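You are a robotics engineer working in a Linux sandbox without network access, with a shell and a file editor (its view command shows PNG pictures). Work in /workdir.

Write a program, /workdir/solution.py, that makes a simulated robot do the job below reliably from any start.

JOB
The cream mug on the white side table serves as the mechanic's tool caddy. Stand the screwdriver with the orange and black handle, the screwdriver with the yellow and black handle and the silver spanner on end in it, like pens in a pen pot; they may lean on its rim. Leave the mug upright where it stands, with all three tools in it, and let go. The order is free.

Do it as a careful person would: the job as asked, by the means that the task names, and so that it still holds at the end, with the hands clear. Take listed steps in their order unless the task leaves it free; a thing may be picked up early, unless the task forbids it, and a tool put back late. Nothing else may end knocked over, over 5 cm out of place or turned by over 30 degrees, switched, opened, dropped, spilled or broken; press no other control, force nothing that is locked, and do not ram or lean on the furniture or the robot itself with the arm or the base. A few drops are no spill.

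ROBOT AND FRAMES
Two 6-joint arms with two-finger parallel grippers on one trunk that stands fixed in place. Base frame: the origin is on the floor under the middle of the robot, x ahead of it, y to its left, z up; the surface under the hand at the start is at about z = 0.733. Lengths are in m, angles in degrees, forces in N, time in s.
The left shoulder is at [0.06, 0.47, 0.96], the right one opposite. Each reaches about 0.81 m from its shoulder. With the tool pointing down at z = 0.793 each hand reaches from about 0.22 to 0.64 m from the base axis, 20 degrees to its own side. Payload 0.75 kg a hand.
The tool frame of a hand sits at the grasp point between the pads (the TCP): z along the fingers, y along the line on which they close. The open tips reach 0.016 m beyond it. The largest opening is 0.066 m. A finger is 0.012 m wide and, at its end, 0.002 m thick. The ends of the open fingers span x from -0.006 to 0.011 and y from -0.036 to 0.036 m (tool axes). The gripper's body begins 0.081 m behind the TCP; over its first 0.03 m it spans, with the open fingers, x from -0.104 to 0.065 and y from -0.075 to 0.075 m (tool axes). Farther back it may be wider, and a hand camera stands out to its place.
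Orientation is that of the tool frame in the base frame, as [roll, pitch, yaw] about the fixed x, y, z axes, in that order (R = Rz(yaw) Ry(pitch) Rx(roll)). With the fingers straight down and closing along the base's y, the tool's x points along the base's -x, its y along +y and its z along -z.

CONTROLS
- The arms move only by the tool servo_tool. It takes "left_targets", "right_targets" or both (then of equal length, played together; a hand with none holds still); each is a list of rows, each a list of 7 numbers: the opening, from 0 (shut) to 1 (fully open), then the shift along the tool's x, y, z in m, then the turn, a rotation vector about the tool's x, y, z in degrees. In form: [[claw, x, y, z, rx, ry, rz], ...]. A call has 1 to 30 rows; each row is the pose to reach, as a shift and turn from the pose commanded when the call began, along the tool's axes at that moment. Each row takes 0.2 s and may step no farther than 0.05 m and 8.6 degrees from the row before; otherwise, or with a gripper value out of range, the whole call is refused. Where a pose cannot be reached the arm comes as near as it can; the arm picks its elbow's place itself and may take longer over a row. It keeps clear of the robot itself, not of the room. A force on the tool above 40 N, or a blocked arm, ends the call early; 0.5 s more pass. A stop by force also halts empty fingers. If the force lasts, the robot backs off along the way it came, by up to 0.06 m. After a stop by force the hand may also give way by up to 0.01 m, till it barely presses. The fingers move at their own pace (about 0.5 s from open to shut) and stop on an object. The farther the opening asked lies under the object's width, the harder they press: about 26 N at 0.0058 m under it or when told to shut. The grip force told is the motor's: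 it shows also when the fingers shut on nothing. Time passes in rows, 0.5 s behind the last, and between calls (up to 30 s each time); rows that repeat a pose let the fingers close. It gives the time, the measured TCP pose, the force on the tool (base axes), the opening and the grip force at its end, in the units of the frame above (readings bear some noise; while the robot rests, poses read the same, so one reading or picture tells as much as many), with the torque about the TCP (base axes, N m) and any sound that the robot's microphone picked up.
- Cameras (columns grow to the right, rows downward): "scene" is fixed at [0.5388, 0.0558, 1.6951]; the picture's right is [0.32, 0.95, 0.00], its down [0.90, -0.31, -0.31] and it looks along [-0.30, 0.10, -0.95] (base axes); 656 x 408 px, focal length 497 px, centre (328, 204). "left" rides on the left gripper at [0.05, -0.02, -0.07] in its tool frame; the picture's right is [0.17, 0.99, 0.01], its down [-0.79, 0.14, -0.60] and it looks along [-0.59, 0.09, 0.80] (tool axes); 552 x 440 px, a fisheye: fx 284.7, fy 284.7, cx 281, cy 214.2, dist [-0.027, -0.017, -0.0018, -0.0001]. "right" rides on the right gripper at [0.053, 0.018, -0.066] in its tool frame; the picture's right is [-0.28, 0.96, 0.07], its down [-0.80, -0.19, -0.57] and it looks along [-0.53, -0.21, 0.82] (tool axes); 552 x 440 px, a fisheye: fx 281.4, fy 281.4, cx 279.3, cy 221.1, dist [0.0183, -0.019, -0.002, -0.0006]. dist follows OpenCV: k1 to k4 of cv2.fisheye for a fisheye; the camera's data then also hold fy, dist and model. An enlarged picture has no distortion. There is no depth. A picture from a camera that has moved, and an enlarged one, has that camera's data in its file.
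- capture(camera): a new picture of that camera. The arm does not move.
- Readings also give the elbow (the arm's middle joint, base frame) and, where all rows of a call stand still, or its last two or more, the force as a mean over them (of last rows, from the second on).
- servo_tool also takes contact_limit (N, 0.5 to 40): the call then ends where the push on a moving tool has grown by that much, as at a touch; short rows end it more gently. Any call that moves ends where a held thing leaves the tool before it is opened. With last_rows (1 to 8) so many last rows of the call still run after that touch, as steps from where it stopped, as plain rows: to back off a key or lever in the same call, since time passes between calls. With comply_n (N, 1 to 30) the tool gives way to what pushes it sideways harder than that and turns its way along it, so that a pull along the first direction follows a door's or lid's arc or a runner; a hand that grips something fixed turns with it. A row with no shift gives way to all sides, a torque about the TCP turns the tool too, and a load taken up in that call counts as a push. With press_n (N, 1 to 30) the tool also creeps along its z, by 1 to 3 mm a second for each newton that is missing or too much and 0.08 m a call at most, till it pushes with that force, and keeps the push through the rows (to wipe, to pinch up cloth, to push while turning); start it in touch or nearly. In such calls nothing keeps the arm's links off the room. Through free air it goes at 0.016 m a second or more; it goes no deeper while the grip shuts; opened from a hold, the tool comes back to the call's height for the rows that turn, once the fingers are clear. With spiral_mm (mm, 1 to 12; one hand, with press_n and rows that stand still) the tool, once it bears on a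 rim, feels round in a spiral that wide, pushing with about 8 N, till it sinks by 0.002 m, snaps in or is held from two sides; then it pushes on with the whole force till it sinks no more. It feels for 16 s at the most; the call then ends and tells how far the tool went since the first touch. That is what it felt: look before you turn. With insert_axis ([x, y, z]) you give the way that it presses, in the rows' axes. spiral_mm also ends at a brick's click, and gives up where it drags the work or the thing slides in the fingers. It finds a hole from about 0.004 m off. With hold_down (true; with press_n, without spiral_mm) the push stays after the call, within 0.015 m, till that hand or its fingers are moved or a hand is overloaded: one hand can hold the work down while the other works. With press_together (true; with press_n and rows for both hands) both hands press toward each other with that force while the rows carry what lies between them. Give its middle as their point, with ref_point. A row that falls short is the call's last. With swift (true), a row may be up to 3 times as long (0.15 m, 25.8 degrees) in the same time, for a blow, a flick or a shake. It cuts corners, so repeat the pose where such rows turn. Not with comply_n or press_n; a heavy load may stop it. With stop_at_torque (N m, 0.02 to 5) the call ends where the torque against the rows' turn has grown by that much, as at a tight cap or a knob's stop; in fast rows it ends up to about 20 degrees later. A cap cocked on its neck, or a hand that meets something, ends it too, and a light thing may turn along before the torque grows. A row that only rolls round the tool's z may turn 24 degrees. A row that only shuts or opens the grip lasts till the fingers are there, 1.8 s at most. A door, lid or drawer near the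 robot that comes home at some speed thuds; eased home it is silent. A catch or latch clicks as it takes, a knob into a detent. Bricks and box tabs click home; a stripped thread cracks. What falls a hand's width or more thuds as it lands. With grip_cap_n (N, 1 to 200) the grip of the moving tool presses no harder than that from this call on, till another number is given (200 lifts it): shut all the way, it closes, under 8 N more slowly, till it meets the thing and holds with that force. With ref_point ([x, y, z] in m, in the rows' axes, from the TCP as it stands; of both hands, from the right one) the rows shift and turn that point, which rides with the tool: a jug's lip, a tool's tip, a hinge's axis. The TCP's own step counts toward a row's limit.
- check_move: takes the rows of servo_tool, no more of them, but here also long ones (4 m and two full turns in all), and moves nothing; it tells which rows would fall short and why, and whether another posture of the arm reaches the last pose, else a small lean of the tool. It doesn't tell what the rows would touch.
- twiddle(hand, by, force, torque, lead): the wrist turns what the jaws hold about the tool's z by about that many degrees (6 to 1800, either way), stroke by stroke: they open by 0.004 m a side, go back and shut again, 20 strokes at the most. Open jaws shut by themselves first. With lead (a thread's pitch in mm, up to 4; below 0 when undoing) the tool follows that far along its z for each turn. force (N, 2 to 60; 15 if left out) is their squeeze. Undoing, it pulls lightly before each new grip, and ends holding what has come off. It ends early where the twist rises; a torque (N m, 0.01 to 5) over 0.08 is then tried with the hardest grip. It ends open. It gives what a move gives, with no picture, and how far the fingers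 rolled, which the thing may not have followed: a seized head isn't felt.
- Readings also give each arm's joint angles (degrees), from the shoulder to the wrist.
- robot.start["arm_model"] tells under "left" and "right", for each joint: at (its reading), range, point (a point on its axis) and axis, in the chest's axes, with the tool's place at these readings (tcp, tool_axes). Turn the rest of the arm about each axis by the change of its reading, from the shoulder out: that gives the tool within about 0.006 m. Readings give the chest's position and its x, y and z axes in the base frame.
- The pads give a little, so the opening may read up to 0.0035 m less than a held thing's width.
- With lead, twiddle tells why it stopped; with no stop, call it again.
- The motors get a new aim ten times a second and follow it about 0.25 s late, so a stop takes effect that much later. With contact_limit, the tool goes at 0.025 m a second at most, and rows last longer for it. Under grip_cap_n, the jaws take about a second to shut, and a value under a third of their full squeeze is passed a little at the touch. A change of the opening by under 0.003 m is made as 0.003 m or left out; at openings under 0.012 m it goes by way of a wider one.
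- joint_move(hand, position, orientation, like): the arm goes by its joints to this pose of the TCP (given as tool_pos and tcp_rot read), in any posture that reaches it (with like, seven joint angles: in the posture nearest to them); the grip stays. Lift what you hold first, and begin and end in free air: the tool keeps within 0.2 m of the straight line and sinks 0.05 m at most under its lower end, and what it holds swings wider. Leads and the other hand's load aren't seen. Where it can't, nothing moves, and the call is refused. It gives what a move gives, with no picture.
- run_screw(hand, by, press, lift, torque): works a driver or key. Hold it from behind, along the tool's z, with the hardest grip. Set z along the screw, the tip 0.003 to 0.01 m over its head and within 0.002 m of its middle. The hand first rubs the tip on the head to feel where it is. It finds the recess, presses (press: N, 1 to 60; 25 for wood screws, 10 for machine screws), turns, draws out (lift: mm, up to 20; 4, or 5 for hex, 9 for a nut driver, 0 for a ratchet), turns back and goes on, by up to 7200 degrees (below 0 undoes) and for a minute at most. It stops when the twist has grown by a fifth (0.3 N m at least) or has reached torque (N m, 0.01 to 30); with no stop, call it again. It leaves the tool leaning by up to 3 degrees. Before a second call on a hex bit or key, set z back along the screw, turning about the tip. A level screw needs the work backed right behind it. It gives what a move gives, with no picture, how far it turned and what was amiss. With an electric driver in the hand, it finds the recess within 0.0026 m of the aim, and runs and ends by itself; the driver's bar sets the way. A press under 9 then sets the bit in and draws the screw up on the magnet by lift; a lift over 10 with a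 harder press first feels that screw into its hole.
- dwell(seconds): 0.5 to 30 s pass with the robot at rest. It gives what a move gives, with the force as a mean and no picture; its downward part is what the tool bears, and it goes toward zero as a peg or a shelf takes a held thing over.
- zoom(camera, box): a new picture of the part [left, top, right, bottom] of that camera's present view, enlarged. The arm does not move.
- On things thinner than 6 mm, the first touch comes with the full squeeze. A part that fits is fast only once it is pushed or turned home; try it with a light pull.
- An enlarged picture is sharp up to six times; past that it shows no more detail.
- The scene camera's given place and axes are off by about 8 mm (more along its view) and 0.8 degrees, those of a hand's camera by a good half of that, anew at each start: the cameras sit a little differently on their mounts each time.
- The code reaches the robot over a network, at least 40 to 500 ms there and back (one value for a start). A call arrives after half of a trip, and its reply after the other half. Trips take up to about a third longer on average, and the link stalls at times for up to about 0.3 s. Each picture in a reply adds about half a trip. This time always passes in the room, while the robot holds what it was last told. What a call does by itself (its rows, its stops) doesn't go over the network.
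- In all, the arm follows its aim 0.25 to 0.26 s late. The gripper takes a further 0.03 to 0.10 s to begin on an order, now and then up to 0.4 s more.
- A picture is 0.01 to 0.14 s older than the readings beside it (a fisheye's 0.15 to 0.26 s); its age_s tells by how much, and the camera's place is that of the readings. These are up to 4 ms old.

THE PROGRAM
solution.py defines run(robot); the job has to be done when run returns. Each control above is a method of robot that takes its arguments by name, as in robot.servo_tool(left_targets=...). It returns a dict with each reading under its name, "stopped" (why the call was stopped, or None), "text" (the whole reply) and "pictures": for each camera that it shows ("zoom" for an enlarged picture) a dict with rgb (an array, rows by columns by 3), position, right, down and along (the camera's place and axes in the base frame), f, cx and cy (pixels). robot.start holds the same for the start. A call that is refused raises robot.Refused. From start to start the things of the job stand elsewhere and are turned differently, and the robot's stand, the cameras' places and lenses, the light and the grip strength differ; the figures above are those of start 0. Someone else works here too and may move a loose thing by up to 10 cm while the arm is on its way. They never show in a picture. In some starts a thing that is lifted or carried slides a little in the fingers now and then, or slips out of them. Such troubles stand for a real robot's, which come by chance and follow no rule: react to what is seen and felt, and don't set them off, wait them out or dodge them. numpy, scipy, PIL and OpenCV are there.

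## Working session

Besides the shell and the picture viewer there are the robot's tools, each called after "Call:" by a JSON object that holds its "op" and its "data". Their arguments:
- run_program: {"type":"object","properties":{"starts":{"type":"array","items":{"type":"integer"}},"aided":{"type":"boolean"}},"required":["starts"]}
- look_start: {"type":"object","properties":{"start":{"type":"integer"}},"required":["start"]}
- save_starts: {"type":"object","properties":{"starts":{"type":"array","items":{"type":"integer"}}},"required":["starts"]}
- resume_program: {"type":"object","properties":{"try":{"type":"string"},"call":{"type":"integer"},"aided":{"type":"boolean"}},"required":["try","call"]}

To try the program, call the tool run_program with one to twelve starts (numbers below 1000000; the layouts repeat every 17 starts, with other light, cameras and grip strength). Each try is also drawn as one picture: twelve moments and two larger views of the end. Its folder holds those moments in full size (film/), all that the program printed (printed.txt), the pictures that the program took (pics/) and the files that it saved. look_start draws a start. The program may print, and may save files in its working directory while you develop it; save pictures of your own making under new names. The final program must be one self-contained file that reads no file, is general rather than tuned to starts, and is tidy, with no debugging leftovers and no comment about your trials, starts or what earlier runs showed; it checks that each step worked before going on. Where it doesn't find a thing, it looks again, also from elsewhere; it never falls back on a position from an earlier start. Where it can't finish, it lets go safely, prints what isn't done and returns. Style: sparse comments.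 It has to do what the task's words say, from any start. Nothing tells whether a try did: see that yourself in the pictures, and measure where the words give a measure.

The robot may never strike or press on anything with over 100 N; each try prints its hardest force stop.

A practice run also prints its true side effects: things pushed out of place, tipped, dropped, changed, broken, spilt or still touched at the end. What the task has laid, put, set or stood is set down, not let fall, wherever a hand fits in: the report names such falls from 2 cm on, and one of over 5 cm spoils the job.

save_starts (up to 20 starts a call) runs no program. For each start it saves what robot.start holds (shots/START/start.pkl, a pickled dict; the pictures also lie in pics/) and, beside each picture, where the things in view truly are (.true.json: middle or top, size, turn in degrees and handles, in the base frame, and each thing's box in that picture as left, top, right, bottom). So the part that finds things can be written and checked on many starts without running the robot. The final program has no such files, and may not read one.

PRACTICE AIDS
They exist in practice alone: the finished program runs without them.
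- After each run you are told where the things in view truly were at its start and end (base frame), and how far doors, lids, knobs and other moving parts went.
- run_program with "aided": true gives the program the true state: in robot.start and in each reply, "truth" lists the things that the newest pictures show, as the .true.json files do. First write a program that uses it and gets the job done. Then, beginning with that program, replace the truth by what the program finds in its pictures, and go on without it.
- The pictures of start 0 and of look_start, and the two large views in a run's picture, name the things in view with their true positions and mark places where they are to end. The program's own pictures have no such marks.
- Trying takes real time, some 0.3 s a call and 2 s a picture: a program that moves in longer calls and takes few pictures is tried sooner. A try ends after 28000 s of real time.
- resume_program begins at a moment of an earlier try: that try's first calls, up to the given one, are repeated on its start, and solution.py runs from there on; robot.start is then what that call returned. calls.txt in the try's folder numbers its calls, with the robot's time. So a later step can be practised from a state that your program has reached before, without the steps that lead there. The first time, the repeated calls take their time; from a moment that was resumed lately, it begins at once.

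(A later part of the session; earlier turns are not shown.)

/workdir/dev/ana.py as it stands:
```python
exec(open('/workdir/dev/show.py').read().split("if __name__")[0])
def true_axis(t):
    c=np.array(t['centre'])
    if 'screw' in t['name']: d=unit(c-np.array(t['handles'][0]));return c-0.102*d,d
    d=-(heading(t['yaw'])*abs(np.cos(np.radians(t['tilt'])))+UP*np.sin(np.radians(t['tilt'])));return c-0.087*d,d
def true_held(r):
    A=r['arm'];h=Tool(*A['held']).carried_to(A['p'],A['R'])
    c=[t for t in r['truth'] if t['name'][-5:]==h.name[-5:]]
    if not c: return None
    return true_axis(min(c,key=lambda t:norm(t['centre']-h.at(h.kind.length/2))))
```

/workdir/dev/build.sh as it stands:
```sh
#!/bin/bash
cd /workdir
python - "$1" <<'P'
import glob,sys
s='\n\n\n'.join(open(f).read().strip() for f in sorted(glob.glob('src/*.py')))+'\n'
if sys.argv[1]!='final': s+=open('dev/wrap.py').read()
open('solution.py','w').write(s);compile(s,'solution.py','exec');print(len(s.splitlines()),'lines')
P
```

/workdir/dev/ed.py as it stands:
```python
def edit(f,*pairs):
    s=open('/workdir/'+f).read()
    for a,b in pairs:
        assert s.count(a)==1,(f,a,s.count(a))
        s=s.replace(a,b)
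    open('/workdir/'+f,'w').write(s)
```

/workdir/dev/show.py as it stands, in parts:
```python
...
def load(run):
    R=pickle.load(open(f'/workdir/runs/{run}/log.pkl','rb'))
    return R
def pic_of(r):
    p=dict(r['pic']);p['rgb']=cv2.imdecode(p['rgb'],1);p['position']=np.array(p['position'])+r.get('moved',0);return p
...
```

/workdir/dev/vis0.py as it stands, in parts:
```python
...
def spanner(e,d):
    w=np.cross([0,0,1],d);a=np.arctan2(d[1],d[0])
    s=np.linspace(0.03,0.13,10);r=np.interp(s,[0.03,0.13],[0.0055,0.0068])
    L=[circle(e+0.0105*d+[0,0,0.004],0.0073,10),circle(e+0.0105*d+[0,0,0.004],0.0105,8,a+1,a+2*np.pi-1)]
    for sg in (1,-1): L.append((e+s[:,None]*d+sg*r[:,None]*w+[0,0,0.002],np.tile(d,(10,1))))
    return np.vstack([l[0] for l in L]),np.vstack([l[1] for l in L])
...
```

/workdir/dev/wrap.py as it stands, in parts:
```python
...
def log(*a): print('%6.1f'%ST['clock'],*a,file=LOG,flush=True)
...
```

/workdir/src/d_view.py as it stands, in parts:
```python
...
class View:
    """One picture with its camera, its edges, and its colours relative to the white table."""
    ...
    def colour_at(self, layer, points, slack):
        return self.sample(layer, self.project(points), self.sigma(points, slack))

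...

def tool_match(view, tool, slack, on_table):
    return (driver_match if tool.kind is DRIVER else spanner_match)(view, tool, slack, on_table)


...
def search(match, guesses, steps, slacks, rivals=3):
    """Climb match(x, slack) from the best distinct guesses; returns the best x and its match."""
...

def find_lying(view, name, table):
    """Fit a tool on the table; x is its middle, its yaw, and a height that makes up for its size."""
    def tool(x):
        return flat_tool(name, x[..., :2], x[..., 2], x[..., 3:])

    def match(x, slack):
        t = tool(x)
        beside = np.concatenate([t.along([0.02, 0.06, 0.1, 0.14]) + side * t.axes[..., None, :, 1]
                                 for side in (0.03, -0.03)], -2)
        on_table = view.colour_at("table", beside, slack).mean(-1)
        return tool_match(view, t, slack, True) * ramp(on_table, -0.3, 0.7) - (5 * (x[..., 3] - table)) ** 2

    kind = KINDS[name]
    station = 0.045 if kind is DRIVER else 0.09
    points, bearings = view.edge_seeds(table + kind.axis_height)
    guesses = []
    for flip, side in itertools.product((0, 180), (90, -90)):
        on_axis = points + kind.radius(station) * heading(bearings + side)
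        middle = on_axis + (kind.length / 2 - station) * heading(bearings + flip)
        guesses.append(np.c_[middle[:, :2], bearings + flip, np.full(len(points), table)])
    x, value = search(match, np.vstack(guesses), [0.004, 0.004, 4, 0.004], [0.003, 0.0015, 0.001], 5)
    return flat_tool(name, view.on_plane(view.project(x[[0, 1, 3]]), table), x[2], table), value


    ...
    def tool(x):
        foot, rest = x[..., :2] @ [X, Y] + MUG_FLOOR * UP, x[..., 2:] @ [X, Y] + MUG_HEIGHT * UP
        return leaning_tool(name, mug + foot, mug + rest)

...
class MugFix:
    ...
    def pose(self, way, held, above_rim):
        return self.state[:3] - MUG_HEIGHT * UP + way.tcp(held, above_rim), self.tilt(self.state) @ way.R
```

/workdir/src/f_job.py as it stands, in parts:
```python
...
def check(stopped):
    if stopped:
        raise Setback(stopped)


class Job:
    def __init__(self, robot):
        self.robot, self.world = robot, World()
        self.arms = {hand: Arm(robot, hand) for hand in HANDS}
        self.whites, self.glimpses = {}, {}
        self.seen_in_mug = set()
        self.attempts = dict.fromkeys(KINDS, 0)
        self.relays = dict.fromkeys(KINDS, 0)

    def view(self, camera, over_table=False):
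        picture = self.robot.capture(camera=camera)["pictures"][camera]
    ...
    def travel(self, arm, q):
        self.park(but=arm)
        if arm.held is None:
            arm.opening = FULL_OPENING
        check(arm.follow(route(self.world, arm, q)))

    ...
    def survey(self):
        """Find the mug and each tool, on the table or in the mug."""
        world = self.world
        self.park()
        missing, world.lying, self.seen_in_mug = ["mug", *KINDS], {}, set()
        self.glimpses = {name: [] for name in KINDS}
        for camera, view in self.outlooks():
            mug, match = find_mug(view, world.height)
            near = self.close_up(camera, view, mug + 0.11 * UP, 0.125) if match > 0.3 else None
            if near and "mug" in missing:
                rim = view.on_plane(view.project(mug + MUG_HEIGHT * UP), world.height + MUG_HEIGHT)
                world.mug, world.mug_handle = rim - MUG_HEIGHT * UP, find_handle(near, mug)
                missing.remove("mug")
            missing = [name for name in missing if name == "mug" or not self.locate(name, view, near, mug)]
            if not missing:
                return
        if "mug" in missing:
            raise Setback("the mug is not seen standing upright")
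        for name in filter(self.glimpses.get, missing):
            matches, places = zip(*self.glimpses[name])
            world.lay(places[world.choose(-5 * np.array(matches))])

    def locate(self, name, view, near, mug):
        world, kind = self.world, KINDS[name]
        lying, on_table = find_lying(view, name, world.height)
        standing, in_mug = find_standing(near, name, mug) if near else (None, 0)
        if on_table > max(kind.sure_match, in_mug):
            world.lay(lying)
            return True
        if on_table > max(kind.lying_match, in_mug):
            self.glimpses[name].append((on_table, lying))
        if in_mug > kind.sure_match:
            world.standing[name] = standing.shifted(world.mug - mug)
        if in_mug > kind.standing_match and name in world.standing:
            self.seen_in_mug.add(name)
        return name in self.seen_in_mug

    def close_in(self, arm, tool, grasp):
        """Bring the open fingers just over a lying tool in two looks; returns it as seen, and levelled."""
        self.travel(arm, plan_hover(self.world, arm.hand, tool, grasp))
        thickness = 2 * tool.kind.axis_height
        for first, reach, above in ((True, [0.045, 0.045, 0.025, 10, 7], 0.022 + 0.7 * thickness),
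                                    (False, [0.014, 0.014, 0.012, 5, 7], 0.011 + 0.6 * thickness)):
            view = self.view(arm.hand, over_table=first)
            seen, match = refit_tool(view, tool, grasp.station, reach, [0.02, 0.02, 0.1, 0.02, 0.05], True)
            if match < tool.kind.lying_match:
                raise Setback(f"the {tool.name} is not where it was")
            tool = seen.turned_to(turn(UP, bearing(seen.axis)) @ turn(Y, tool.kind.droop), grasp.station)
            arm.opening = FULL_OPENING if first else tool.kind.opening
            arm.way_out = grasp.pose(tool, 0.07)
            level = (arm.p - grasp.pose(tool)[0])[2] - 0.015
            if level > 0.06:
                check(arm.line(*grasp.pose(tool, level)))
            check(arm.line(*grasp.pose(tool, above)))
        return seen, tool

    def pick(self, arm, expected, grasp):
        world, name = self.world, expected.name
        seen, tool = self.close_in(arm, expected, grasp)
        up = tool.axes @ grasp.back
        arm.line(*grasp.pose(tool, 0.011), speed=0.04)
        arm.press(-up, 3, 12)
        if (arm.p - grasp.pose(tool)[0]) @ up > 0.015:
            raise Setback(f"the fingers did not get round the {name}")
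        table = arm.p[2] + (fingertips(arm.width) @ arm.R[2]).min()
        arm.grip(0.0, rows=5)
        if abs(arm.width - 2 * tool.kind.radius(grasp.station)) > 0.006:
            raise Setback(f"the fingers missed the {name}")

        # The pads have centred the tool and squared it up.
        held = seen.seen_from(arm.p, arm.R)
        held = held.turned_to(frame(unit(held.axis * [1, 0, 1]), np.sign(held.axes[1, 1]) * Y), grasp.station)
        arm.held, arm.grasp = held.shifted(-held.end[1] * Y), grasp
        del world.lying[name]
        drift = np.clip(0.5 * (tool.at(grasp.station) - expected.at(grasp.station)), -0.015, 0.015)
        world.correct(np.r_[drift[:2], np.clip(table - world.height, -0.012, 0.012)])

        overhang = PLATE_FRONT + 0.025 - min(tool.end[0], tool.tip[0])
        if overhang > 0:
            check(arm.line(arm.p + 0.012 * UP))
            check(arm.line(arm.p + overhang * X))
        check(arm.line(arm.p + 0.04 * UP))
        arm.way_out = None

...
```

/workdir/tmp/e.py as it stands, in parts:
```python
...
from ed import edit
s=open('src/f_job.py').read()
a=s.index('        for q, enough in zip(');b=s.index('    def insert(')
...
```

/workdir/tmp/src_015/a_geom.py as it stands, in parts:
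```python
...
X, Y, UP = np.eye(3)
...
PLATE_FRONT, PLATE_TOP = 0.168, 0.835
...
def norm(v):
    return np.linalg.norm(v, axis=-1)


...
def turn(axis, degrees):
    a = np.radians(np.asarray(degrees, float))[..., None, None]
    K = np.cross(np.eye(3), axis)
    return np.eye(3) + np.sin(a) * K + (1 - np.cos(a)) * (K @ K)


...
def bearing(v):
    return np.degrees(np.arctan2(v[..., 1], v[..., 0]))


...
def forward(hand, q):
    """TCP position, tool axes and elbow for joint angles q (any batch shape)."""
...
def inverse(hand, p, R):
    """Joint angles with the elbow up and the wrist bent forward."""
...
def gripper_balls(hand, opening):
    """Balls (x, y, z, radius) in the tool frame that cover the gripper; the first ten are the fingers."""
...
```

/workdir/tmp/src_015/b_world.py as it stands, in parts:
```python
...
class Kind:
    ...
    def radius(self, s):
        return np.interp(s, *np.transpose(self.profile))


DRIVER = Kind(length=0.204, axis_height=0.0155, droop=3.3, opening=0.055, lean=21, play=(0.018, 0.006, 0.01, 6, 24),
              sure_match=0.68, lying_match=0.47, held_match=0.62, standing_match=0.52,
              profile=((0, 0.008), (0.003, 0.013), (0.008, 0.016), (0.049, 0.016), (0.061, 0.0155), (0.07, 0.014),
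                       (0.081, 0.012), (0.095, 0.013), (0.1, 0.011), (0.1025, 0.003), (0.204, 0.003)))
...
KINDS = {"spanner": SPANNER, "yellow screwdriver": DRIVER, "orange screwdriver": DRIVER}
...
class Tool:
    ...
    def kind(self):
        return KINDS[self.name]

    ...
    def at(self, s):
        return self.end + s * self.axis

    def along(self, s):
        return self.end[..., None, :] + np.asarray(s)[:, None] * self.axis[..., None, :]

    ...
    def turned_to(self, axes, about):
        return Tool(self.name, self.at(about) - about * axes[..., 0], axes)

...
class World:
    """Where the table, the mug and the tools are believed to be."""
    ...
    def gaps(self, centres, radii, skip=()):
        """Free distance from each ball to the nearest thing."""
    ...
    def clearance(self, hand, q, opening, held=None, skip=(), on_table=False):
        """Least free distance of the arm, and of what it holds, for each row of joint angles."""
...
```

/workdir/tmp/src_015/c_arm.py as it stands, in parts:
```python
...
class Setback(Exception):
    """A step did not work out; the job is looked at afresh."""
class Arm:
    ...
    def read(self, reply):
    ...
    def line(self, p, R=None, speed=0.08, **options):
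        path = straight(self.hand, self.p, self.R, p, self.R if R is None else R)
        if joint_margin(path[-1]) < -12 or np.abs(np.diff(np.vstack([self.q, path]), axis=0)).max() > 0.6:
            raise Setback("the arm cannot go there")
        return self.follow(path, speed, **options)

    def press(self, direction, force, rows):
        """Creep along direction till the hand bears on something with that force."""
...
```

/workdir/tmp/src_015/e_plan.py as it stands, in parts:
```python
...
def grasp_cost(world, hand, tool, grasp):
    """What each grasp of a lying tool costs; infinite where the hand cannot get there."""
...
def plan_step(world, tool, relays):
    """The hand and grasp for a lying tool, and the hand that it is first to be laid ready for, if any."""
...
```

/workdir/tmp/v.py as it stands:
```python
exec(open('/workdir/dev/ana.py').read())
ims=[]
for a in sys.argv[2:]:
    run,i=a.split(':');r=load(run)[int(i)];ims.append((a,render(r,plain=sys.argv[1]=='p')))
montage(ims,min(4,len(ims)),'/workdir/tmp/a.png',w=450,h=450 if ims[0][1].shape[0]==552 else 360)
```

```bash
cd /workdir && grep "SETBACK\|PICK\|DROP\|lying spanne\|fit spanne\|pick capture" runs/016_start302/log.txt | cut -c1-150 | head -90
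```

```text
   6.5     lying spanne 0.62 [530.2 359.4 737. ] 137
   6.5 PICK left spanner s0.055 A pitch 4 roll 0 sw 0
  13.1   pic 2 pick capture left
  13.1     fit spanne 0.61 moved [  6.4 -14.6   8.1] hand [-15.7  -7.4  84.3] tip [-133.2  -25.6   85.4]
  15.1   pic 3 pick capture left
  15.1     fit spanne -0.00 moved [ 0.   0.1 -0. ] hand [ 5.8 -1.4 37.6] tip [-112.9   -1.1   46.9]
  15.1 SETBACK the spanner is not where it was pick
  21.6     lying spanne 0.65 [555.  449.5 737. ] 138
  21.6 PICK left spanner s0.055 A pitch 4 roll 0 sw 0
  27.7   pic 6 pick capture left
  27.7     fit spanne 0.62 moved [ 10.5 -17.3   8.7] hand [-15.2 -10.7 127.8] tip [-133.2  -25.8  128.6]
  31.2   pic 7 pick capture left
  31.2     fit spanne 0.71 moved [-0.5 10.6 -1. ] hand [ 4.5 11.4 41.5] tip [-114.4    8.4   44.1]
  40.5     fit spanne 0.66 moved [-4.6 -1.  -0.1] hand [ 4.8 -1.  12.7] tip [-114.2    1.3   11.5]
  43.7 DROP at [106.8  50.4 214.3] 19 30
  45.6 SETBACK TEST: let go on the way insert
  48.6     lying spanne 0.31 [367.8 189.6 745.2] 53
  52.9     lying spanne 0.36 [347.3 227.8 745.2] 41
  55.8     lying spanne 0.33 [408.1 194.4 745.2] 47
  61.1     lying spanne 0.30 [382.4 222.2 745.2] 46
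  70.2     lying spanne 0.21 [ 383.9 -388.7  745.2] -2
  73.0     lying spanne 0.36 [328.9 199.2 745.2] 56
  77.8     lying spanne 0.35 [659.3 -26.  745.2] -97
  77.8 PICK left spanner s0.040 A pitch 32 roll 0 sw 0
  92.6   pic 19 pick capture left
  92.6     fit spanne 0.13 moved [48.2 37.6 14. ] hand [-32.   38.7 113.1] tip [-148.1   38.   180. ]
  92.6 SETBACK the spanner is not where it was pick
  97.6     lying spanne 0.31 [367.7 189.6 745.2] 53
 101.7     lying spanne 0.35 [344.4 228.8 745.2] 41
 104.6     lying spanne 0.33 [634.   44.  745.2] 31
 109.9     lying spanne 0.29 [505.7 -83.  745.2] 104
 119.2     lying spanne 0.21 [ 476.6 -240.9  745.2] -111
 121.8     lying spanne 0.38 [329.4 194.2 745.2] 53
 127.0     lying spanne 0.34 [658.6 -30.1 745.2] -97
 127.0 PICK left spanner s0.145 A pitch 4 roll 0 sw 0
 141.0   pic 30 pick capture left
 141.0     fit spanne 0.21 moved [ -7.7 -51.    0.4] hand [-77.4 -52.3 155.3] tip [-106.2  -53.6  157.7]
 141.0 SETBACK the spanner is not where it was pick
 145.0     lying spanne 0.31 [367.8 189.5 745.2] 53
 149.3     lying spanne 0.35 [347.1 228.6 745.2] 41
 152.1     lying spanne 0.32 [566.4 302.1 745.2] -127
 157.4     lying spanne 0.28 [381.8 223.  745.2] 46
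 166.6     lying spanne 0.20 [ 476.5 -238.6  745.2] 70
 169.2     lying spanne 0.40 [329.3 195.3 745.2] 53
 174.1     lying spanne 0.34 [656.1 -32.3 745.2] -96
 174.1 PICK left spanner s0.040 A pitch 32 roll 0 sw 0
 188.4   pic 40 pick capture left
 188.4     fit spanne 0.12 moved [52.5 39.8 14.9] hand [-37.2  39.1 113.3] tip [-154.3   42.   178.4]
 188.4 SETBACK the spanner is not where it was pick
 193.4     lying spanne 0.32 [367.8 189.5 745.2] 53
 197.8     lying spanne 0.36 [346.1 227.8 745.2] 41
 200.6     lying spanne 0.32 [565.8 304.9 745.2] -127
 206.0     lying spanne 0.29 [504.3 -83.4 745.2] 104
 215.0     lying spanne 0.20 [ 383.6 -388.3  745.2] -2
 217.7     lying spanne 0.37 [328.2 196.4 745.2] 55
 222.5     lying spanne 0.34 [656.8 -35.  745.2] -97
 222.5 PICK left yellow screwdriver s0.047 A pitch 4 roll -8 sw 0
 238.3   pic 50 pick capture left
 240.7   pic 51 pick capture left
 256.8 DROP at [ 48.6 -66.3 321.9] 70 78
 258.4 SETBACK TEST: let go on the way insert
 266.2     lying spanne 0.31 [370.8 186.2 741.4] 53
 270.8     lying spanne 0.37 [348.7 228.5 741.4] 42
 273.6     lying spanne 0.32 [566.7 301.  741.4] -127
 278.9     lying spanne 0.29 [269.4  59.6 741.4] 155
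 287.9     lying spanne 0.20 [ 385.  -387.7  741.4] -4
 290.5     lying spanne 0.40 [329.6 200.6 741.4] 54
 295.4     lying spanne 0.36 [672.9 115.5 741.4] 89
 295.4 PICK right yellow screwdriver s0.047 B pitch 17 roll -8 sw -0
 306.2   pic 63 pick capture right
 308.4   pic 64 pick capture right
 336.3     lying spanne 0.31 [368.7 187.2 748.6] 53
 340.4     lying spanne 0.38 [345.6 232.3 748.6] 41
 343.1     lying spanne 0.35 [406.8 192.3 748.6] 47
 348.3     lying spanne 0.29 [503.8 -77.8 748.6] 104
 357.2     lying spanne 0.21 [ 382.6 -387.3  748.6] -4
 359.9     lying spanne 0.40 [331.3 195.2 748.6] 53
 364.7     lying spanne 0.34 [658.4 -15.6 748.6] -97
 364.7 PICK left yellow screwdriver s0.047 A pitch 17 roll 0 sw 0
 377.9   pic 75 pick capture left
 380.6   pic 76 pick capture left
 420.0     lying spanne 0.30 [190.5 404.4 742.6] -95
 423.9     lying spanne 0.36 [346.5 228.3 742.6] 41
 426.6     lying spanne 0.32 [563.8 298.5 742.6] -127
 431.9     lying spanne 0.29 [506.5 -80.1 742.6] 104
 440.9     lying spanne 0.21 [ 475.6 -240.7  742.6] -111
 443.5     lying spanne 0.38 [329.  200.9 742.6] -123
 448.2     lying spanne 0.33 [671.4 117.7 742.6] 89
 448.2 PICK right orange screwdriver s0.047 A pitch 32 roll 0 sw 0
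 456.7   pic 92 pick capture right
```

```bash
cd /workdir && cat > tmp/t19.py <<'E'
exec(open('/workdir/dev/ana.py').read())
w=World();w.height=0.6
for q in ([-68,28,104,10,50,-113],[-69,30,108,22,68,-94]):
    q=np.radians(q);p,R,e=forward('left',q);b=gripper_balls('left',0.055);c=p+b[:,:3]@R.T
    g=w.gaps(c,b[:,3]);print(p.round(4),w.clearance('left',q,0.055).round(4),g.round(3),c[g.argmin()])
E
python tmp/t19.py; grep -h -B12 "did not get round" runs/01[0-6]_*/log.txt | grep -B1 "press moved" | cut -c1-150; python - <<'E'
import glob,re,collections
D=collections.defaultdict(list)
for f in glob.glob('/workdir/runs/01[0-6]_*/log.txt'):
    k=None
    for l in open(f):
        m=re.search(r'PICK \w+ (?:\w+ )?(\w+) s([\d.]+)',l)
        if m:k=m.groups()
        m=re.search(r'grip \(0.0,\) ([\d.]+)',l)
        if m:D[k].append(float(m.group(1)))
for k in sorted(D):print(k,len(D[k]),sorted(D[k])[:4],sorted(D[k])[-3:])
E
grep "pic .* survey" runs/016_start302/log.txt | sed -n 5,16p; python tmp/v.py p 016_start302:9 016_start302:10 016_start302:11 016_start302:13 016_start302:17 016_start302:19 016_start302:30 016_start302:15
```

```text
[0.2386 0.0989 0.7983] 0.0146 [0.046 0.082 0.039 0.077 0.027 0.071 0.015 0.064 0.033 0.082 0.035 0.084 0.042 0.097 0.043 0.065 0.025 0.122 0.107 0.077 0.105 0.128] [0.1972 0.1199 0.8517]
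[0.2411 0.1916 0.7966] -0.0065 [ 0.06   0.074  0.052  0.067  0.041  0.058  0.029  0.043  0.052  0.066  0.051  0.041  0.064  0.058  0.043  0.037 -0.007  0.127  0.099  0.056  0.079  0.097] [0.1776 0.1342 0.8391]
 296.9   line left [236.6 208.4 761.5] err [  1.8 -18.5  34. ] q [-69  30 108  22  68 -94] F [1.7, -5.6, 5.2] w 0.055
 297.9   press moved [0. 0. 0.] F [1.1, -5.9, 5.8] z 795.5
--
 359.0   line left [235.7 208.9 761.1] err [  2.9 -17.6  34.7] q [-69  30 109  22  67 -94] F [0.9, -5.2, 4.1] w 0.055
 360.0   press moved [ 0.1 -0.4 -0.3] F [0.5, -5.4, 6.2] z 795.5
--
 521.5   line left [238.8 209.  762.5] err [  1.4 -10.9  19.8] q [-66  32 107  16  68 -89] F [1.7, -5.5, 4.2] w 0.055
 522.6   press moved [-0.7  0.7 -0.8] F [1.1, -6.1, 4.3] z 781.5
--
 583.2   line left [239.  209.7 761.8] err [  0.4 -10.8  21. ] q [-66  32 107  17  68 -89] F [1.6, -5.7, 6.0] w 0.055
 584.2   press moved [-0.1  0.1 -0.3] F [1.5, -4.4, 4.6] z 782.5
--
 644.6   line left [239.2 209.6 762.2] err [  0.5 -11.3  20.6] q [-66  32 107  16  68 -89] F [1.8, -5.7, 4.4] w 0.055
 645.7   press moved [ 0.1  0.7 -0.4] F [2.0, -6.0, 5.5] z 782.4
--
 195.0   line left [234.2  99.  752.7] err [ 2.1  2.  40.4] q [ -68   29  104   10   50 -113] F [1.5, -3.8, 6.5] w 0.055
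 195.9   press moved [0.  0.1 0. ] F [1.8, -5.2, 5.3] z 793.1
('screwdriver', '0.017') 9 [0.0241, 0.0242, 0.0243, 0.0248] [0.0257, 0.0267, 0.0275]
('screwdriver', '0.030') 5 [0.0311, 0.0318, 0.0318, 0.0331] [0.0318, 0.0331, 0.0331]
('screwdriver', '0.047') 209 [0.0271, 0.0273, 0.0274, 0.0275] [0.0337, 0.0339, 0.0341]
('screwdriver', '0.063') 2 [0.0262, 0.031] [0.0262, 0.031]
('screwdriver', '0.087') 16 [0.0246, 0.0247, 0.0248, 0.025] [0.0271, 0.028, 0.0281]
('spanner', '0.040') 1 [0.0179] [0.0179]
('spanner', '0.055') 116 [0.0134, 0.0135, 0.0135, 0.0135] [0.0149, 0.0151, 0.0152]
('spanner', '0.080') 11 [0.0, 0.0, 0.0123, 0.0125] [0.0133, 0.0133, 0.0133]
('spanner', '0.130') 4 [0.0119, 0.0119, 0.012, 0.0122] [0.0119, 0.012, 0.0122]
('spanner', '0.145') 2 [0.0121, 0.0144] [0.0121, 0.0144]
  48.6   pic 9 survey capture scene
  48.6   pic 10 survey/close_up zoom scene
  52.9   pic 11 survey capture left
  55.8   pic 12 survey capture left
  55.8   pic 13 survey/close_up zoom left
  61.1   pic 14 survey capture left
  70.2   pic 15 survey capture right
  73.0   pic 16 survey capture right
  77.8   pic 17 survey capture right
  77.8   pic 18 survey/close_up zoom right
  97.6   pic 20 survey capture scene
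  97.6   pic 21 survey/close_up zoom scene
```

View /workdir/tmp/a.png

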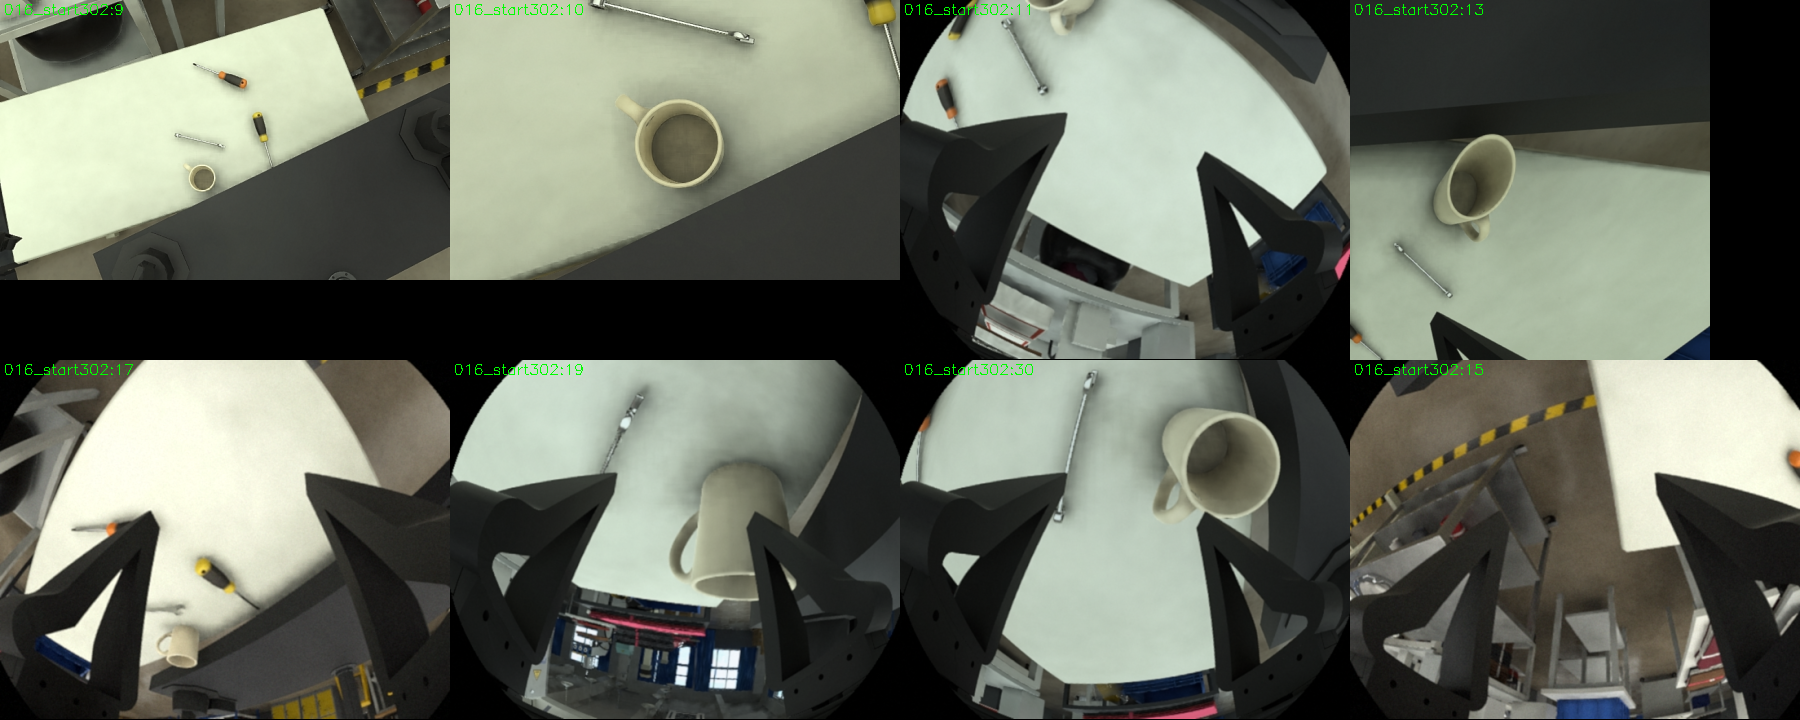

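```bash
cd /workdir && python - <<'E'
import glob,re,collections
D=collections.Counter();n=0
for f in sorted(glob.glob('/workdir/runs/00[6-9]_*/log.txt')+glob.glob('/workdir/runs/01[0-46]_*/log.txt')):
    k=None;n+=1;prev=''
    for l in open(f):
        m=re.search(r'PICK \w+ (?:\w+ )?(\w+) s([\d.]+)',l)
        if m:k=m.group(1)
        if 'SETBACK' in l and ('left the tool' in l or 'slipped' in l):
            print(f[14:-8],k,re.search(r'row \d+|slipped',l).group(0),l.split()[-1]);D[k,l.split()[-1]]+=1
print(n,D)
E
```

```text
006_start14 screwdriver row 5 pick
006_start8 screwdriver row 4 pick
007_start0 screwdriver row 8 insert/travel
007_start13 spanner row 5 pick
007_start13 spanner row 5 pick
007_start14 spanner row 1 insert/travel
007_start14 spanner row 4 insert/travel
007_start5 spanner row 27 insert/travel
007_start5 spanner row 1 insert/travel
007_start6 spanner row 6 insert/travel
008_start0 screwdriver row 1 insert/travel
008_start14 screwdriver row 5 pick
008_start15 screwdriver row 7 insert/travel
008_start2 spanner row 4 pick
008_start5 screwdriver row 1 free_hands/lay_down/travel
008_start5 screwdriver row 6 insert/travel
008_start6 screwdriver row 9 insert/travel
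008_start6 screwdriver row 4 pick
010_start102 spanner row 4 pick
010_start102 spanner row 7 lay_down/travel
010_start105 spanner row 4 insert/travel
010_start105 screwdriver row 5 insert/travel
010_start106 screwdriver row 5 pick
010_start107 screwdriver row 5 insert/travel
010_start107 screwdriver row 5 pick
010_start107 screwdriver row 14 insert/travel
011_start13 spanner row 5 pick
012_start0 spanner row 4 pick
012_start102 screwdriver row 1 free_hands/lay_down/travel
012_start102 spanner row 4 pick
012_start105 spanner row 5 pick
012_start14 screwdriver row 5 pick
013_start205 spanner row 6 insert/travel
013_start208 screwdriver row 1 free_hands/lay_down/travel
013_start211 spanner row 4 insert/travel
014_start212 screwdriver row 5 pick
014_start213 screwdriver row 5 pick
014_start213 screwdriver row 5 pick
014_start214 screwdriver row 13 insert/travel
014_start231 spanner row 4 pick
016_start302 screwdriver row 5 pick
016_start302 spanner row 7 insert/travel
016_start303 spanner row 4 insert/travel
016_start303 spanner row 5 pick
016_start309 screwdriver row 5 pick
100 Counter({('screwdriver', 'pick'): 12, ('spanner', 'pick'): 10, ('spanner', 'insert/travel'): 10, ('screwdriver', 'insert/travel'): 9, ('screwdriver', 'free_hands/lay_down/travel'): 3, ('spanner', 'lay_down/travel'): 1})
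```

```bash
cd /workdir && cat > tmp/t19.py <<'E'
exec(open('/workdir/dev/ana.py').read())
import re
w=World();w.height=0.6
rows=[]
for f in sorted(glob.glob('/workdir/runs/00[6-9]_*/log.txt')+glob.glob('/workdir/runs/01[0-6]_*/log.txt')):
    for l in open(f):
        m=re.search(r'line (\w+) \[(.*?)\] err \[(.*?)\] q \[(.*?)\] F .* w ([\d.]+)',l)
        if m:
            h=m.group(1);q=np.radians(np.array(m.group(4).split(),float));e=np.array(m.group(3).split(),float);wd=float(m.group(5))
            p,R,_=forward(h,q);p=(np.array(m.group(2).split(),float)+e)/1000;b=gripper_balls(h,wd);c=p+b[:,:3]@R.T
            g=np.hypot(np.maximum(c[:,0] - PLATE_FRONT, 0), np.maximum(c[:,2] - PLATE_TOP, 0))-b[:,3]
            rows.append((min(g[:16].min(),g[17:].min()),f[14:-8],norm(e).round(),(p*1000).round(),(np.array([g[:10].min(),g[10:14].min(),g[14:16].min(),g[16],g[17:19].min(),g[19:].min()])*1000).round()))
rows.sort(key=lambda r:r[0])
for r in rows[:50]:print(*r[1:])
E
python tmp/t19.py
```

```text
016_start308 12.0 [237. 101. 798.] [ 10.  34.  43.  24. 105.  76.]
014_start217 8.0 [190. 250. 868.] [ 11.  24.  46. 102.  92.  84.]
016_start308 41.0 [236. 101. 793.] [ 11.  30.  39.  19. 102.  71.]
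016_start308 25.0 [236. 102. 796.] [ 12.  32.  40.  22. 103.  74.]
010_start109 2.0 [226.  98. 757.] [13. 16. 33. 66. 77. 73.]
016_start308 3.0 [238. 102. 808.] [ 18.  45.  52.  31. 114.  85.]
010_start109 1.0 [232.  97. 772.] [19. 32. 46. 73. 89. 86.]
010_start109 3.0 [221. 100. 785.] [20. 39. 46. 64. 86. 85.]
014_start214 2.0 [265. 134. 753.] [ 37.  21.  45.  36. 106.  76.]
007_start7 3.0 [228.  94. 749.] [21. 24. 44. 76. 88. 83.]
016_start308 2.0 [236. 100. 811.] [ 22.  48.  54.  34. 115.  88.]
016_start302 6.0 [184. 256. 881.] [ 22.  33.  54. 113.  93.  92.]
007_start7 11.0 [228. 115. 800.] [ 23.  64.  70.  80. 111. 109.]
014_start231 2.0 [317. 206. 882.] [ 89.  80.  85. 161.  23.  75.]
007_start7 15.0 [220. 102. 786.] [24. 48. 55. 70. 96. 94.]
007_start7 5.0 [232. 110. 749.] [25. 26. 46. 78. 92. 85.]
013_start211 1.0 [231. 114. 757.] [25. 32. 50. 78. 96. 90.]
010_start109 2.0 [242.  98. 786.] [ 25.  49.  62.  85. 103. 102.]
015_start214 20.0 [238. 190. 796.] [26. 38. 34. -9. 96. 53.]
015_start214 39.0 [238. 190. 796.] [26. 38. 34. -9. 96. 53.]
007_start7 3.0 [237.  93. 775.] [ 26.  49.  63.  85. 106. 103.]
015_start214 6.0 [238. 189. 796.] [26. 39. 36. -8. 98. 55.]
015_start214 39.0 [239. 191. 796.] [26. 38. 35. -9. 97. 54.]
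015_start214 21.0 [239. 191. 796.] [26. 38. 35. -9. 97. 54.]
015_start214 6.0 [238. 191. 796.] [27. 38. 35. -9. 97. 54.]
016_start302 6.0 [207. 203. 877.] [ 27.  74.  79. 126.  49. 109.]
016_start308 1.0 [238.  95. 759.] [ 27.  31.  44.  31. 110.  72.]
007_start7 3.0 [235.  96. 766.] [28. 40. 56. 84. 98. 96.]
015_start214 24.0 [239. 199. 783.] [29. 47. 40. -2. 99. 54.]
015_start214 6.0 [240. 198. 784.] [ 29.  47.  40.  -2. 100.  55.]
015_start214 24.0 [240. 198. 783.] [ 29.  48.  42.  -0. 101.  56.]
015_start214 4.0 [240. 198. 782.] [ 29.  48.  42.  -0. 101.  56.]
015_start214 5.0 [240. 198. 783.] [ 29.  48.  42.  -0. 101.  56.]
016_start308 1.0 [242.  91. 776.] [ 29.  44.  54.  34. 119.  83.]
013_start211 5.0 [225. 118. 785.] [ 30.  49.  58.  73. 101.  97.]
015_start214 23.0 [240. 198. 782.] [ 30.  48.  42.   0. 101.  56.]
016_start310 3.0 [252.  86. 766.] [ 34.  30.  45.  27. 111.  72.]
012_start102 3.0 [243. 486. 778.] [ 30.  41.  56. 126.  48.  89.]
007_start7 1.0 [237. 110. 766.] [ 31.  42.  58.  86. 102.  98.]
008_start15 2.0 [256. 109. 769.] [35. 31. 52. 63. 87. 91.]
016_start308 3.0 [235.  99. 786.] [ 31.  48.  54.  30. 118.  84.]
015_start214 2.0 [239. 195. 791.] [ 31.  46.  42.  -2. 104.  60.]
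014_start214 1.0 [264. 131. 786.] [ 32.  38.  57.  42. 118.  93.]
014_start214 1.0 [265. 133. 772.] [ 38.  32.  53.  37. 115.  87.]
014_start217 1.0 [227. 220. 854.] [ 32.  41.  60. 119.  74.  94.]
012_start102 2.0 [245. 489. 779.] [ 32.  42.  58.  30. 123.  91.]
007_start7 2.0 [243. 109. 773.] [ 32.  52.  67.  92. 110. 107.]
015_start214 1.0 [240. 193. 792.] [ 32.  50.  45.   1. 106.  62.]
012_start102 1.0 [244. 487. 762.] [ 39.  32.  50. 126.  33.  81.]
010_start100 4.0 [254. 110. 772.] [33. 32. 52. 63. 86. 91.]
```

```bash
cd /workdir && python - <<'E'
exec(open('dev/ed.py').read())
edit('src/d_view.py',
('''def tool_match(view, tool, slack, on_table):''','''def strip_match(view, tool, slack):
    """How well a lone thin strip fits, which is all that shows of a spanner that rests on its narrow side."""
    strip = tool.along(np.linspace(0.004, 0.17, 12))
    beside = [strip + side * tool.axes[..., None, :, 1] for side in (0.025, -0.025)]
    around = np.concatenate([*beside, tool.along([-0.02, 0.195])], -2)
    return (np.tanh(2 * view.colour_at("busy", strip, slack + 0.002)).mean(-1)
            - 0.5 * view.colour_at("busy", around, slack + 0.002).max(-1))


def tool_match(view, tool, slack, on_table=True):'''),
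("def find_lying(view, name, table):","def find_lying(view, name, table, shape_match=tool_match):"),
("        return tool_match(view, t, slack, True) * ramp","        return shape_match(view, t, slack) * ramp"))
E
dev/build.sh dev; cat > tmp/t20.py <<'E'
exec(open('/workdir/dev/ana.py').read())
runs=sorted(sum([glob.glob('/workdir/runs/'+a) for a in sys.argv[2:]],[]))[int(sys.argv[1])::2]
for d in runs:
  for r in load(d.split('/')[-1]):
    if r['tag']=='survey' and r['cam']=='scene' and r['mug'] is not None:
        v=View(pic_of(r),r['white']);old={f[1]:f for f in r['fits'] if f[0]=='tool'};n='spanner'
        t,val=find_lying(v,n,r['mug'][2],strip_match);tr=[x for x in r['truth'] if x['name'][-5:]==n[-5:]]
        e=min([norm((x['centre']-t.at(t.kind.length/2))[:2]) for x in tr if x['centre'][2]<r['mug'][2]+0.045],default=9)
        print(d[14:],r['i'],'flat %.2f strip %.2f err %4.0f'%(old[n][4],val,1000*e),bearing(t.axis).round(),[(x['yaw'],x['centre'][2]) for x in tr],flush=True)
E
(python tmp/t20.py 0 '016_start30[0-5]' > tmp/o0.txt & python tmp/t20.py 1 '016_start30[0-5]' > tmp/o1.txt; wait); cat tmp/o0.txt tmp/o1.txt
```

```text
1413 lines
016_start300 5 flat 0.64 strip 0.93 err   11 -169.0 [(-171.0, 0.734)]
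016_start300 9 flat 0.64 strip 0.96 err    6 18.0 [(-162.0, 0.734)]
016_start300 18 flat 0.26 strip 0.62 err 9000 78.0 [(-113.0, 0.809)]
016_start300 22 flat 0.27 strip 0.60 err 9000 83.0 [(-113.0, 0.809)]
016_start300 27 flat 0.28 strip 0.66 err 9000 -77.0 [(-115.0, 0.81)]
016_start300 36 flat 0.28 strip 0.62 err 9000 83.0 [(-114.0, 0.809)]
016_start300 40 flat 0.27 strip 0.63 err 9000 -96.0 [(-114.0, 0.809)]
016_start300 45 flat 0.22 strip 0.68 err 9000 -43.0 [(-114.0, 0.809)]
016_start300 49 flat 0.27 strip 0.64 err 9000 -97.0 [(-115.0, 0.809)]
016_start300 58 flat 0.23 strip 0.62 err 9000 84.0 [(-117.0, 0.809)]
016_start302 4 flat 0.65 strip 0.91 err   10 139.0 [(-42.0, 0.745)]
016_start302 9 flat 0.31 strip 0.96 err    6 49.0 [(-130.0, 0.753)]
016_start302 20 flat 0.31 strip 0.98 err    5 50.0 [(-130.0, 0.753)]
016_start302 31 flat 0.31 strip 0.97 err    6 -130.0 [(-130.0, 0.753)]
016_start302 41 flat 0.32 strip 0.97 err    8 49.0 [(-130.0, 0.753)]
016_start302 53 flat 0.31 strip 0.97 err    6 -131.0 [(-130.0, 0.753)]
016_start302 65 flat 0.31 strip 0.97 err    2 50.0 [(-130.0, 0.753)]
016_start302 82 flat 0.30 strip 0.97 err    6 49.0 [(-130.0, 0.753)]
016_start302 94 flat 0.31 strip 0.97 err    6 -130.0 [(-130.0, 0.753)]
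016_start302 107 flat 0.66 strip 0.95 err    5 -137.0 [(-138.0, 0.745)]
016_start302 111 flat 0.66 strip 0.95 err    3 -138.0 [(-138.0, 0.745)]
016_start302 115 flat 0.67 strip 0.94 err    0 44.0 [(-138.0, 0.745)]
016_start302 124 flat 0.67 strip 0.96 err    3 43.0 [(-138.0, 0.745)]
016_start302 128 flat 0.65 strip 0.94 err    4 56.0 [(-125.0, 0.745)]
016_start302 136 flat 0.59 strip 0.95 err    4 86.0 [(-95.0, 0.745)]
016_start302 141 flat 0.52 strip 0.95 err    4 -97.0 [(-97.0, 0.745)]
016_start302 150 flat 0.30 strip 0.73 err 9000 89.0 [(-37.0, 0.835)]
016_start304 4 flat 0.62 strip 0.86 err    3 28.0 [(31.0, 0.746)]
016_start304 9 flat 0.63 strip 0.77 err    4 -24.0 [(157.0, 0.746)]
016_start304 13 flat 0.64 strip 0.86 err    5 -61.0 [(120.0, 0.746)]
016_start304 22 flat 0.35 strip 0.69 err 9000 -87.0 [(-44.0, 0.821)]
016_start304 27 flat 0.36 strip 0.70 err 9000 -87.0 [(-44.0, 0.821)]
016_start304 31 flat 0.37 strip 0.65 err 9000 93.0 [(-44.0, 0.821)]
016_start304 40 flat 0.36 strip 0.72 err 9000 -87.0 [(-46.0, 0.822)]
016_start304 45 flat 0.35 strip 0.66 err 9000 -87.0 [(-52.0, 0.822)]
016_start304 54 flat 0.36 strip 0.71 err 9000 -87.0 [(-52.0, 0.822)]
016_start301 4 flat 0.64 strip 0.92 err    4 10.0 [(11.0, 0.738)]
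016_start301 9 flat 0.64 strip 0.90 err    4 -179.0 [(2.0, 0.738)]
016_start301 18 flat 0.34 strip 0.59 err 9000 -2.0 [(2.0, 0.814)]
016_start301 23 flat 0.32 strip 0.68 err 9000 80.0 [(2.0, 0.814)]
016_start301 32 flat 0.26 strip 0.72 err 9000 179.0 [(0.0, 0.814)]
016_start301 36 flat 0.28 strip 0.58 err 9000 74.0 [(0.0, 0.814)]
016_start301 41 flat 0.27 strip 0.61 err 9000 11.0 [(0.0, 0.814)]
016_start301 45 flat 0.27 strip 0.65 err 9000 -157.0 [(0.0, 0.814)]
016_start301 54 flat 0.26 strip 0.60 err 9000 76.0 [(1.0, 0.814)]
016_start303 5 flat 0.61 strip 0.86 err    5 168.0 [(169.0, 0.744)]
016_start303 9 flat 0.63 strip 0.94 err    9 -120.0 [(-120.0, 0.744)]
016_start303 14 flat 0.59 strip 0.92 err    8 -119.0 [(-119.0, 0.744)]
016_start303 18 flat 0.61 strip 0.90 err    8 67.0 [(-115.0, 0.744)]
016_start303 27 flat 0.27 strip 0.68 err 9000 -98.0 [(7.0, 0.819)]
016_start303 32 flat 0.28 strip 0.68 err 9000 81.0 [(7.0, 0.819)]
016_start303 41 flat 0.28 strip 0.68 err 9000 -98.0 [(8.0, 0.819)]
016_start303 45 flat 0.24 strip 0.68 err 9000 -99.0 [(8.0, 0.819)]
016_start303 50 flat 0.25 strip 0.68 err 9000 -98.0 [(8.0, 0.819)]
016_start303 59 flat 0.22 strip 0.67 err 9000 -98.0 [(8.0, 0.819)]
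016_start305 5 flat 0.30 strip 0.68 err  728 167.0 [(27.0, 0.753)]
016_start305 11 flat 0.30 strip 0.66 err  723 -13.0 [(27.0, 0.753)]
016_start305 18 flat 0.29 strip 0.67 err  720 167.0 [(27.0, 0.753)]
016_start305 31 flat 0.26 strip 0.63 err  446 -103.0 [(27.0, 0.753)]
016_start305 45 flat 0.25 strip 0.65 err  715 166.0 [(27.0, 0.753)]
016_start305 58 flat 0.25 strip 0.63 err  441 -103.0 [(27.0, 0.753)]
016_start305 71 flat 0.25 strip 0.62 err  632 82.0 [(27.0, 0.753)]
016_start305 89 flat 0.26 strip 0.65 err  716 -13.0 [(27.0, 0.753)]
016_start305 99 flat 0.25 strip 0.64 err  441 -99.0 [(27.0, 0.753)]
```

```bash
cd /workdir && python - <<'E'
exec(open('dev/ed.py').read())
edit('src/f_job.py',
("        self.relays = dict.fromkeys(KINDS, 0)\n","        self.relays = dict.fromkeys(KINDS, 0)\n        self.pushes = 0\n"),
("""            if not missing:
                return
        if "mug" in missing:""","""            if not missing:
                return
            if camera == "scene" and missing == ["spanner"] and self.pushes < 3:
                self.flatten_spanner()
        if "mug" in missing:"""),
("""        if in_mug > kind.sure_match:
""","""        # To a hand's camera the edge of a finger can pass for the spanner.
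        if in_mug > kind.sure_match and (kind is DRIVER or view is world.overview):
"""),
("""    def close_in(self, arm, tool, grasp):""",'''    def flatten_spanner(self):
        """If the spanner rests on its narrow side, push it over with a finger."""
        tool, match = find_lying(self.world.overview, "spanner", self.world.height, strip_match)
        step = match > 0.82 and plan_step(self.world, tool, 0)
        if not step:
            return
        arm, grasp = self.arms[step[0]], step[1]
        self.pushes += 1
        self.travel(arm, inverse(arm.hand, *grasp.pose(tool, 0.07)))
        arm.way_out = arm.p, arm.R
        check(arm.line(*grasp.pose(tool, 0.025)))
        arm.press(-UP, 3, 15)
        check(arm.line(arm.p + 0.01 * UP))
        arm.opening = 0.03
        check(arm.line(arm.p + 0.03 * np.sign((arm.p - self.world.mug) @ arm.R[:, 1]) * arm.R[:, 1]))
        arm.way_out = arm.p + 0.06 * UP, arm.R
        raise Setback("the spanner had to be pushed flat")

    def close_in(self, arm, tool, grasp):'''),
("""        thickness = 2 * tool.kind.axis_height
""","""        thickness, cost = 2 * tool.kind.axis_height, grasp_cost(self.world, arm.hand, tool, grasp)
"""),
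("""            if match < tool.kind.lying_match:
                raise Setback(f"the {tool.name} is not where it was")
            tool = seen.turned_to(turn(UP, bearing(seen.axis)) @ turn(Y, tool.kind.droop), grasp.station)
""","""            moved = norm(seen.at(grasp.station) - tool.at(grasp.station)) > 0.035 and not self.world.setbacks
            tool = seen.turned_to(turn(UP, bearing(seen.axis)) @ turn(Y, tool.kind.droop), grasp.station)
            if match < tool.kind.lying_match or (moved and grasp_cost(self.world, arm.hand, tool, grasp) > cost + 1):
                raise Setback(f"the {tool.name} is not where it was")
"""),
("        if abs(arm.width - 2 * tool.kind.radius(grasp.station)) > 0.006:","        if not 1.4 < arm.width / tool.kind.radius(grasp.station) < 2.7:"))
E
dev/build.sh dev; grep -n "capture\|zoom" runs/016_start302/calls.txt | head -14; sed -n 20,30p runs/016_start302/calls.txt | cut -c1-150
```

```text
1436 lines
3:3 6.7 s capture
4:4 7.0 s zoom
6:6 13.2 s capture
8:8 15.2 s capture
11:11 21.7 s capture
12:12 22.0 s zoom
14:14 27.8 s capture
17:17 31.3 s capture
23:23 40.6 s capture
27:27 48.8 s capture
28:28 49.1 s zoom
30:30 53.0 s capture
32:32 55.9 s capture
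33:33 56.2 s zoom
20 36.7 s servo_tool
21 38.9 s servo_tool
22 40.5 s servo_tool
23 40.6 s capture
24 43.7 s servo_tool
25 45.6 s servo_tool
26 48.6 s servo_tool
27 48.8 s capture
28 49.1 s zoom
29 52.9 s servo_tool
30 53.0 s capture
```

```bash
cd /workdir && python - <<'E'
exec(open('dev/ed.py').read())
edit('src/f_job.py',("        if not 1.4 < arm.width / tool.kind.radius(grasp.station) < 2.7:","        if not 0.7 < arm.width / (2 * tool.kind.radius(grasp.station)) < 1.35:"))
E
dev/build.sh dev
```

```text
1436 lines
```

Call:
{"op": "resume_program", "data": {"try": "016_start302", "call": 26, "aided": true}}

```text
start 302: the program ran to its end; ended at 291 s after 134 calls; force stops 0; side effects: none; picture: runs/017_start302/film.png
truly, at the start (base frame, m): cross screwdriver middle [0.266, -0.005, 0.756], turned 170.0 degrees; rod pot top [0.24, 0.229, 0.748], turned 29.0 degrees; cross screwdriver middle [0.546, 0.031, 0.756], turned 41.0 degrees; spanner middle [0.528, 0.366, 0.745], turned -43.0 degrees; mug middle [0.255, 0.237, 0.788], turned 29.0 degrees
truly, at the end (base frame, m): cross screwdriver middle [0.251, 0.216, 0.838], turned 132.0 degrees; rod pot top [0.24, 0.229, 0.748], turned 29.0 degrees; cross screwdriver middle [0.229, 0.24, 0.841], turned -6.0 degrees; spanner middle [0.231, 0.21, 0.821], turned -122.0 degrees
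Setback: the spanner had to be pushed flat
Setback: stopped in row 7 (left hand): the held thing left the tool; the commanded pose is now the measured one
All three tools stand in the mug.
```

```bash
cd /workdir && cp -r src tmp/src_018 && dev/build.sh dev
```

```text
1436 lines
```

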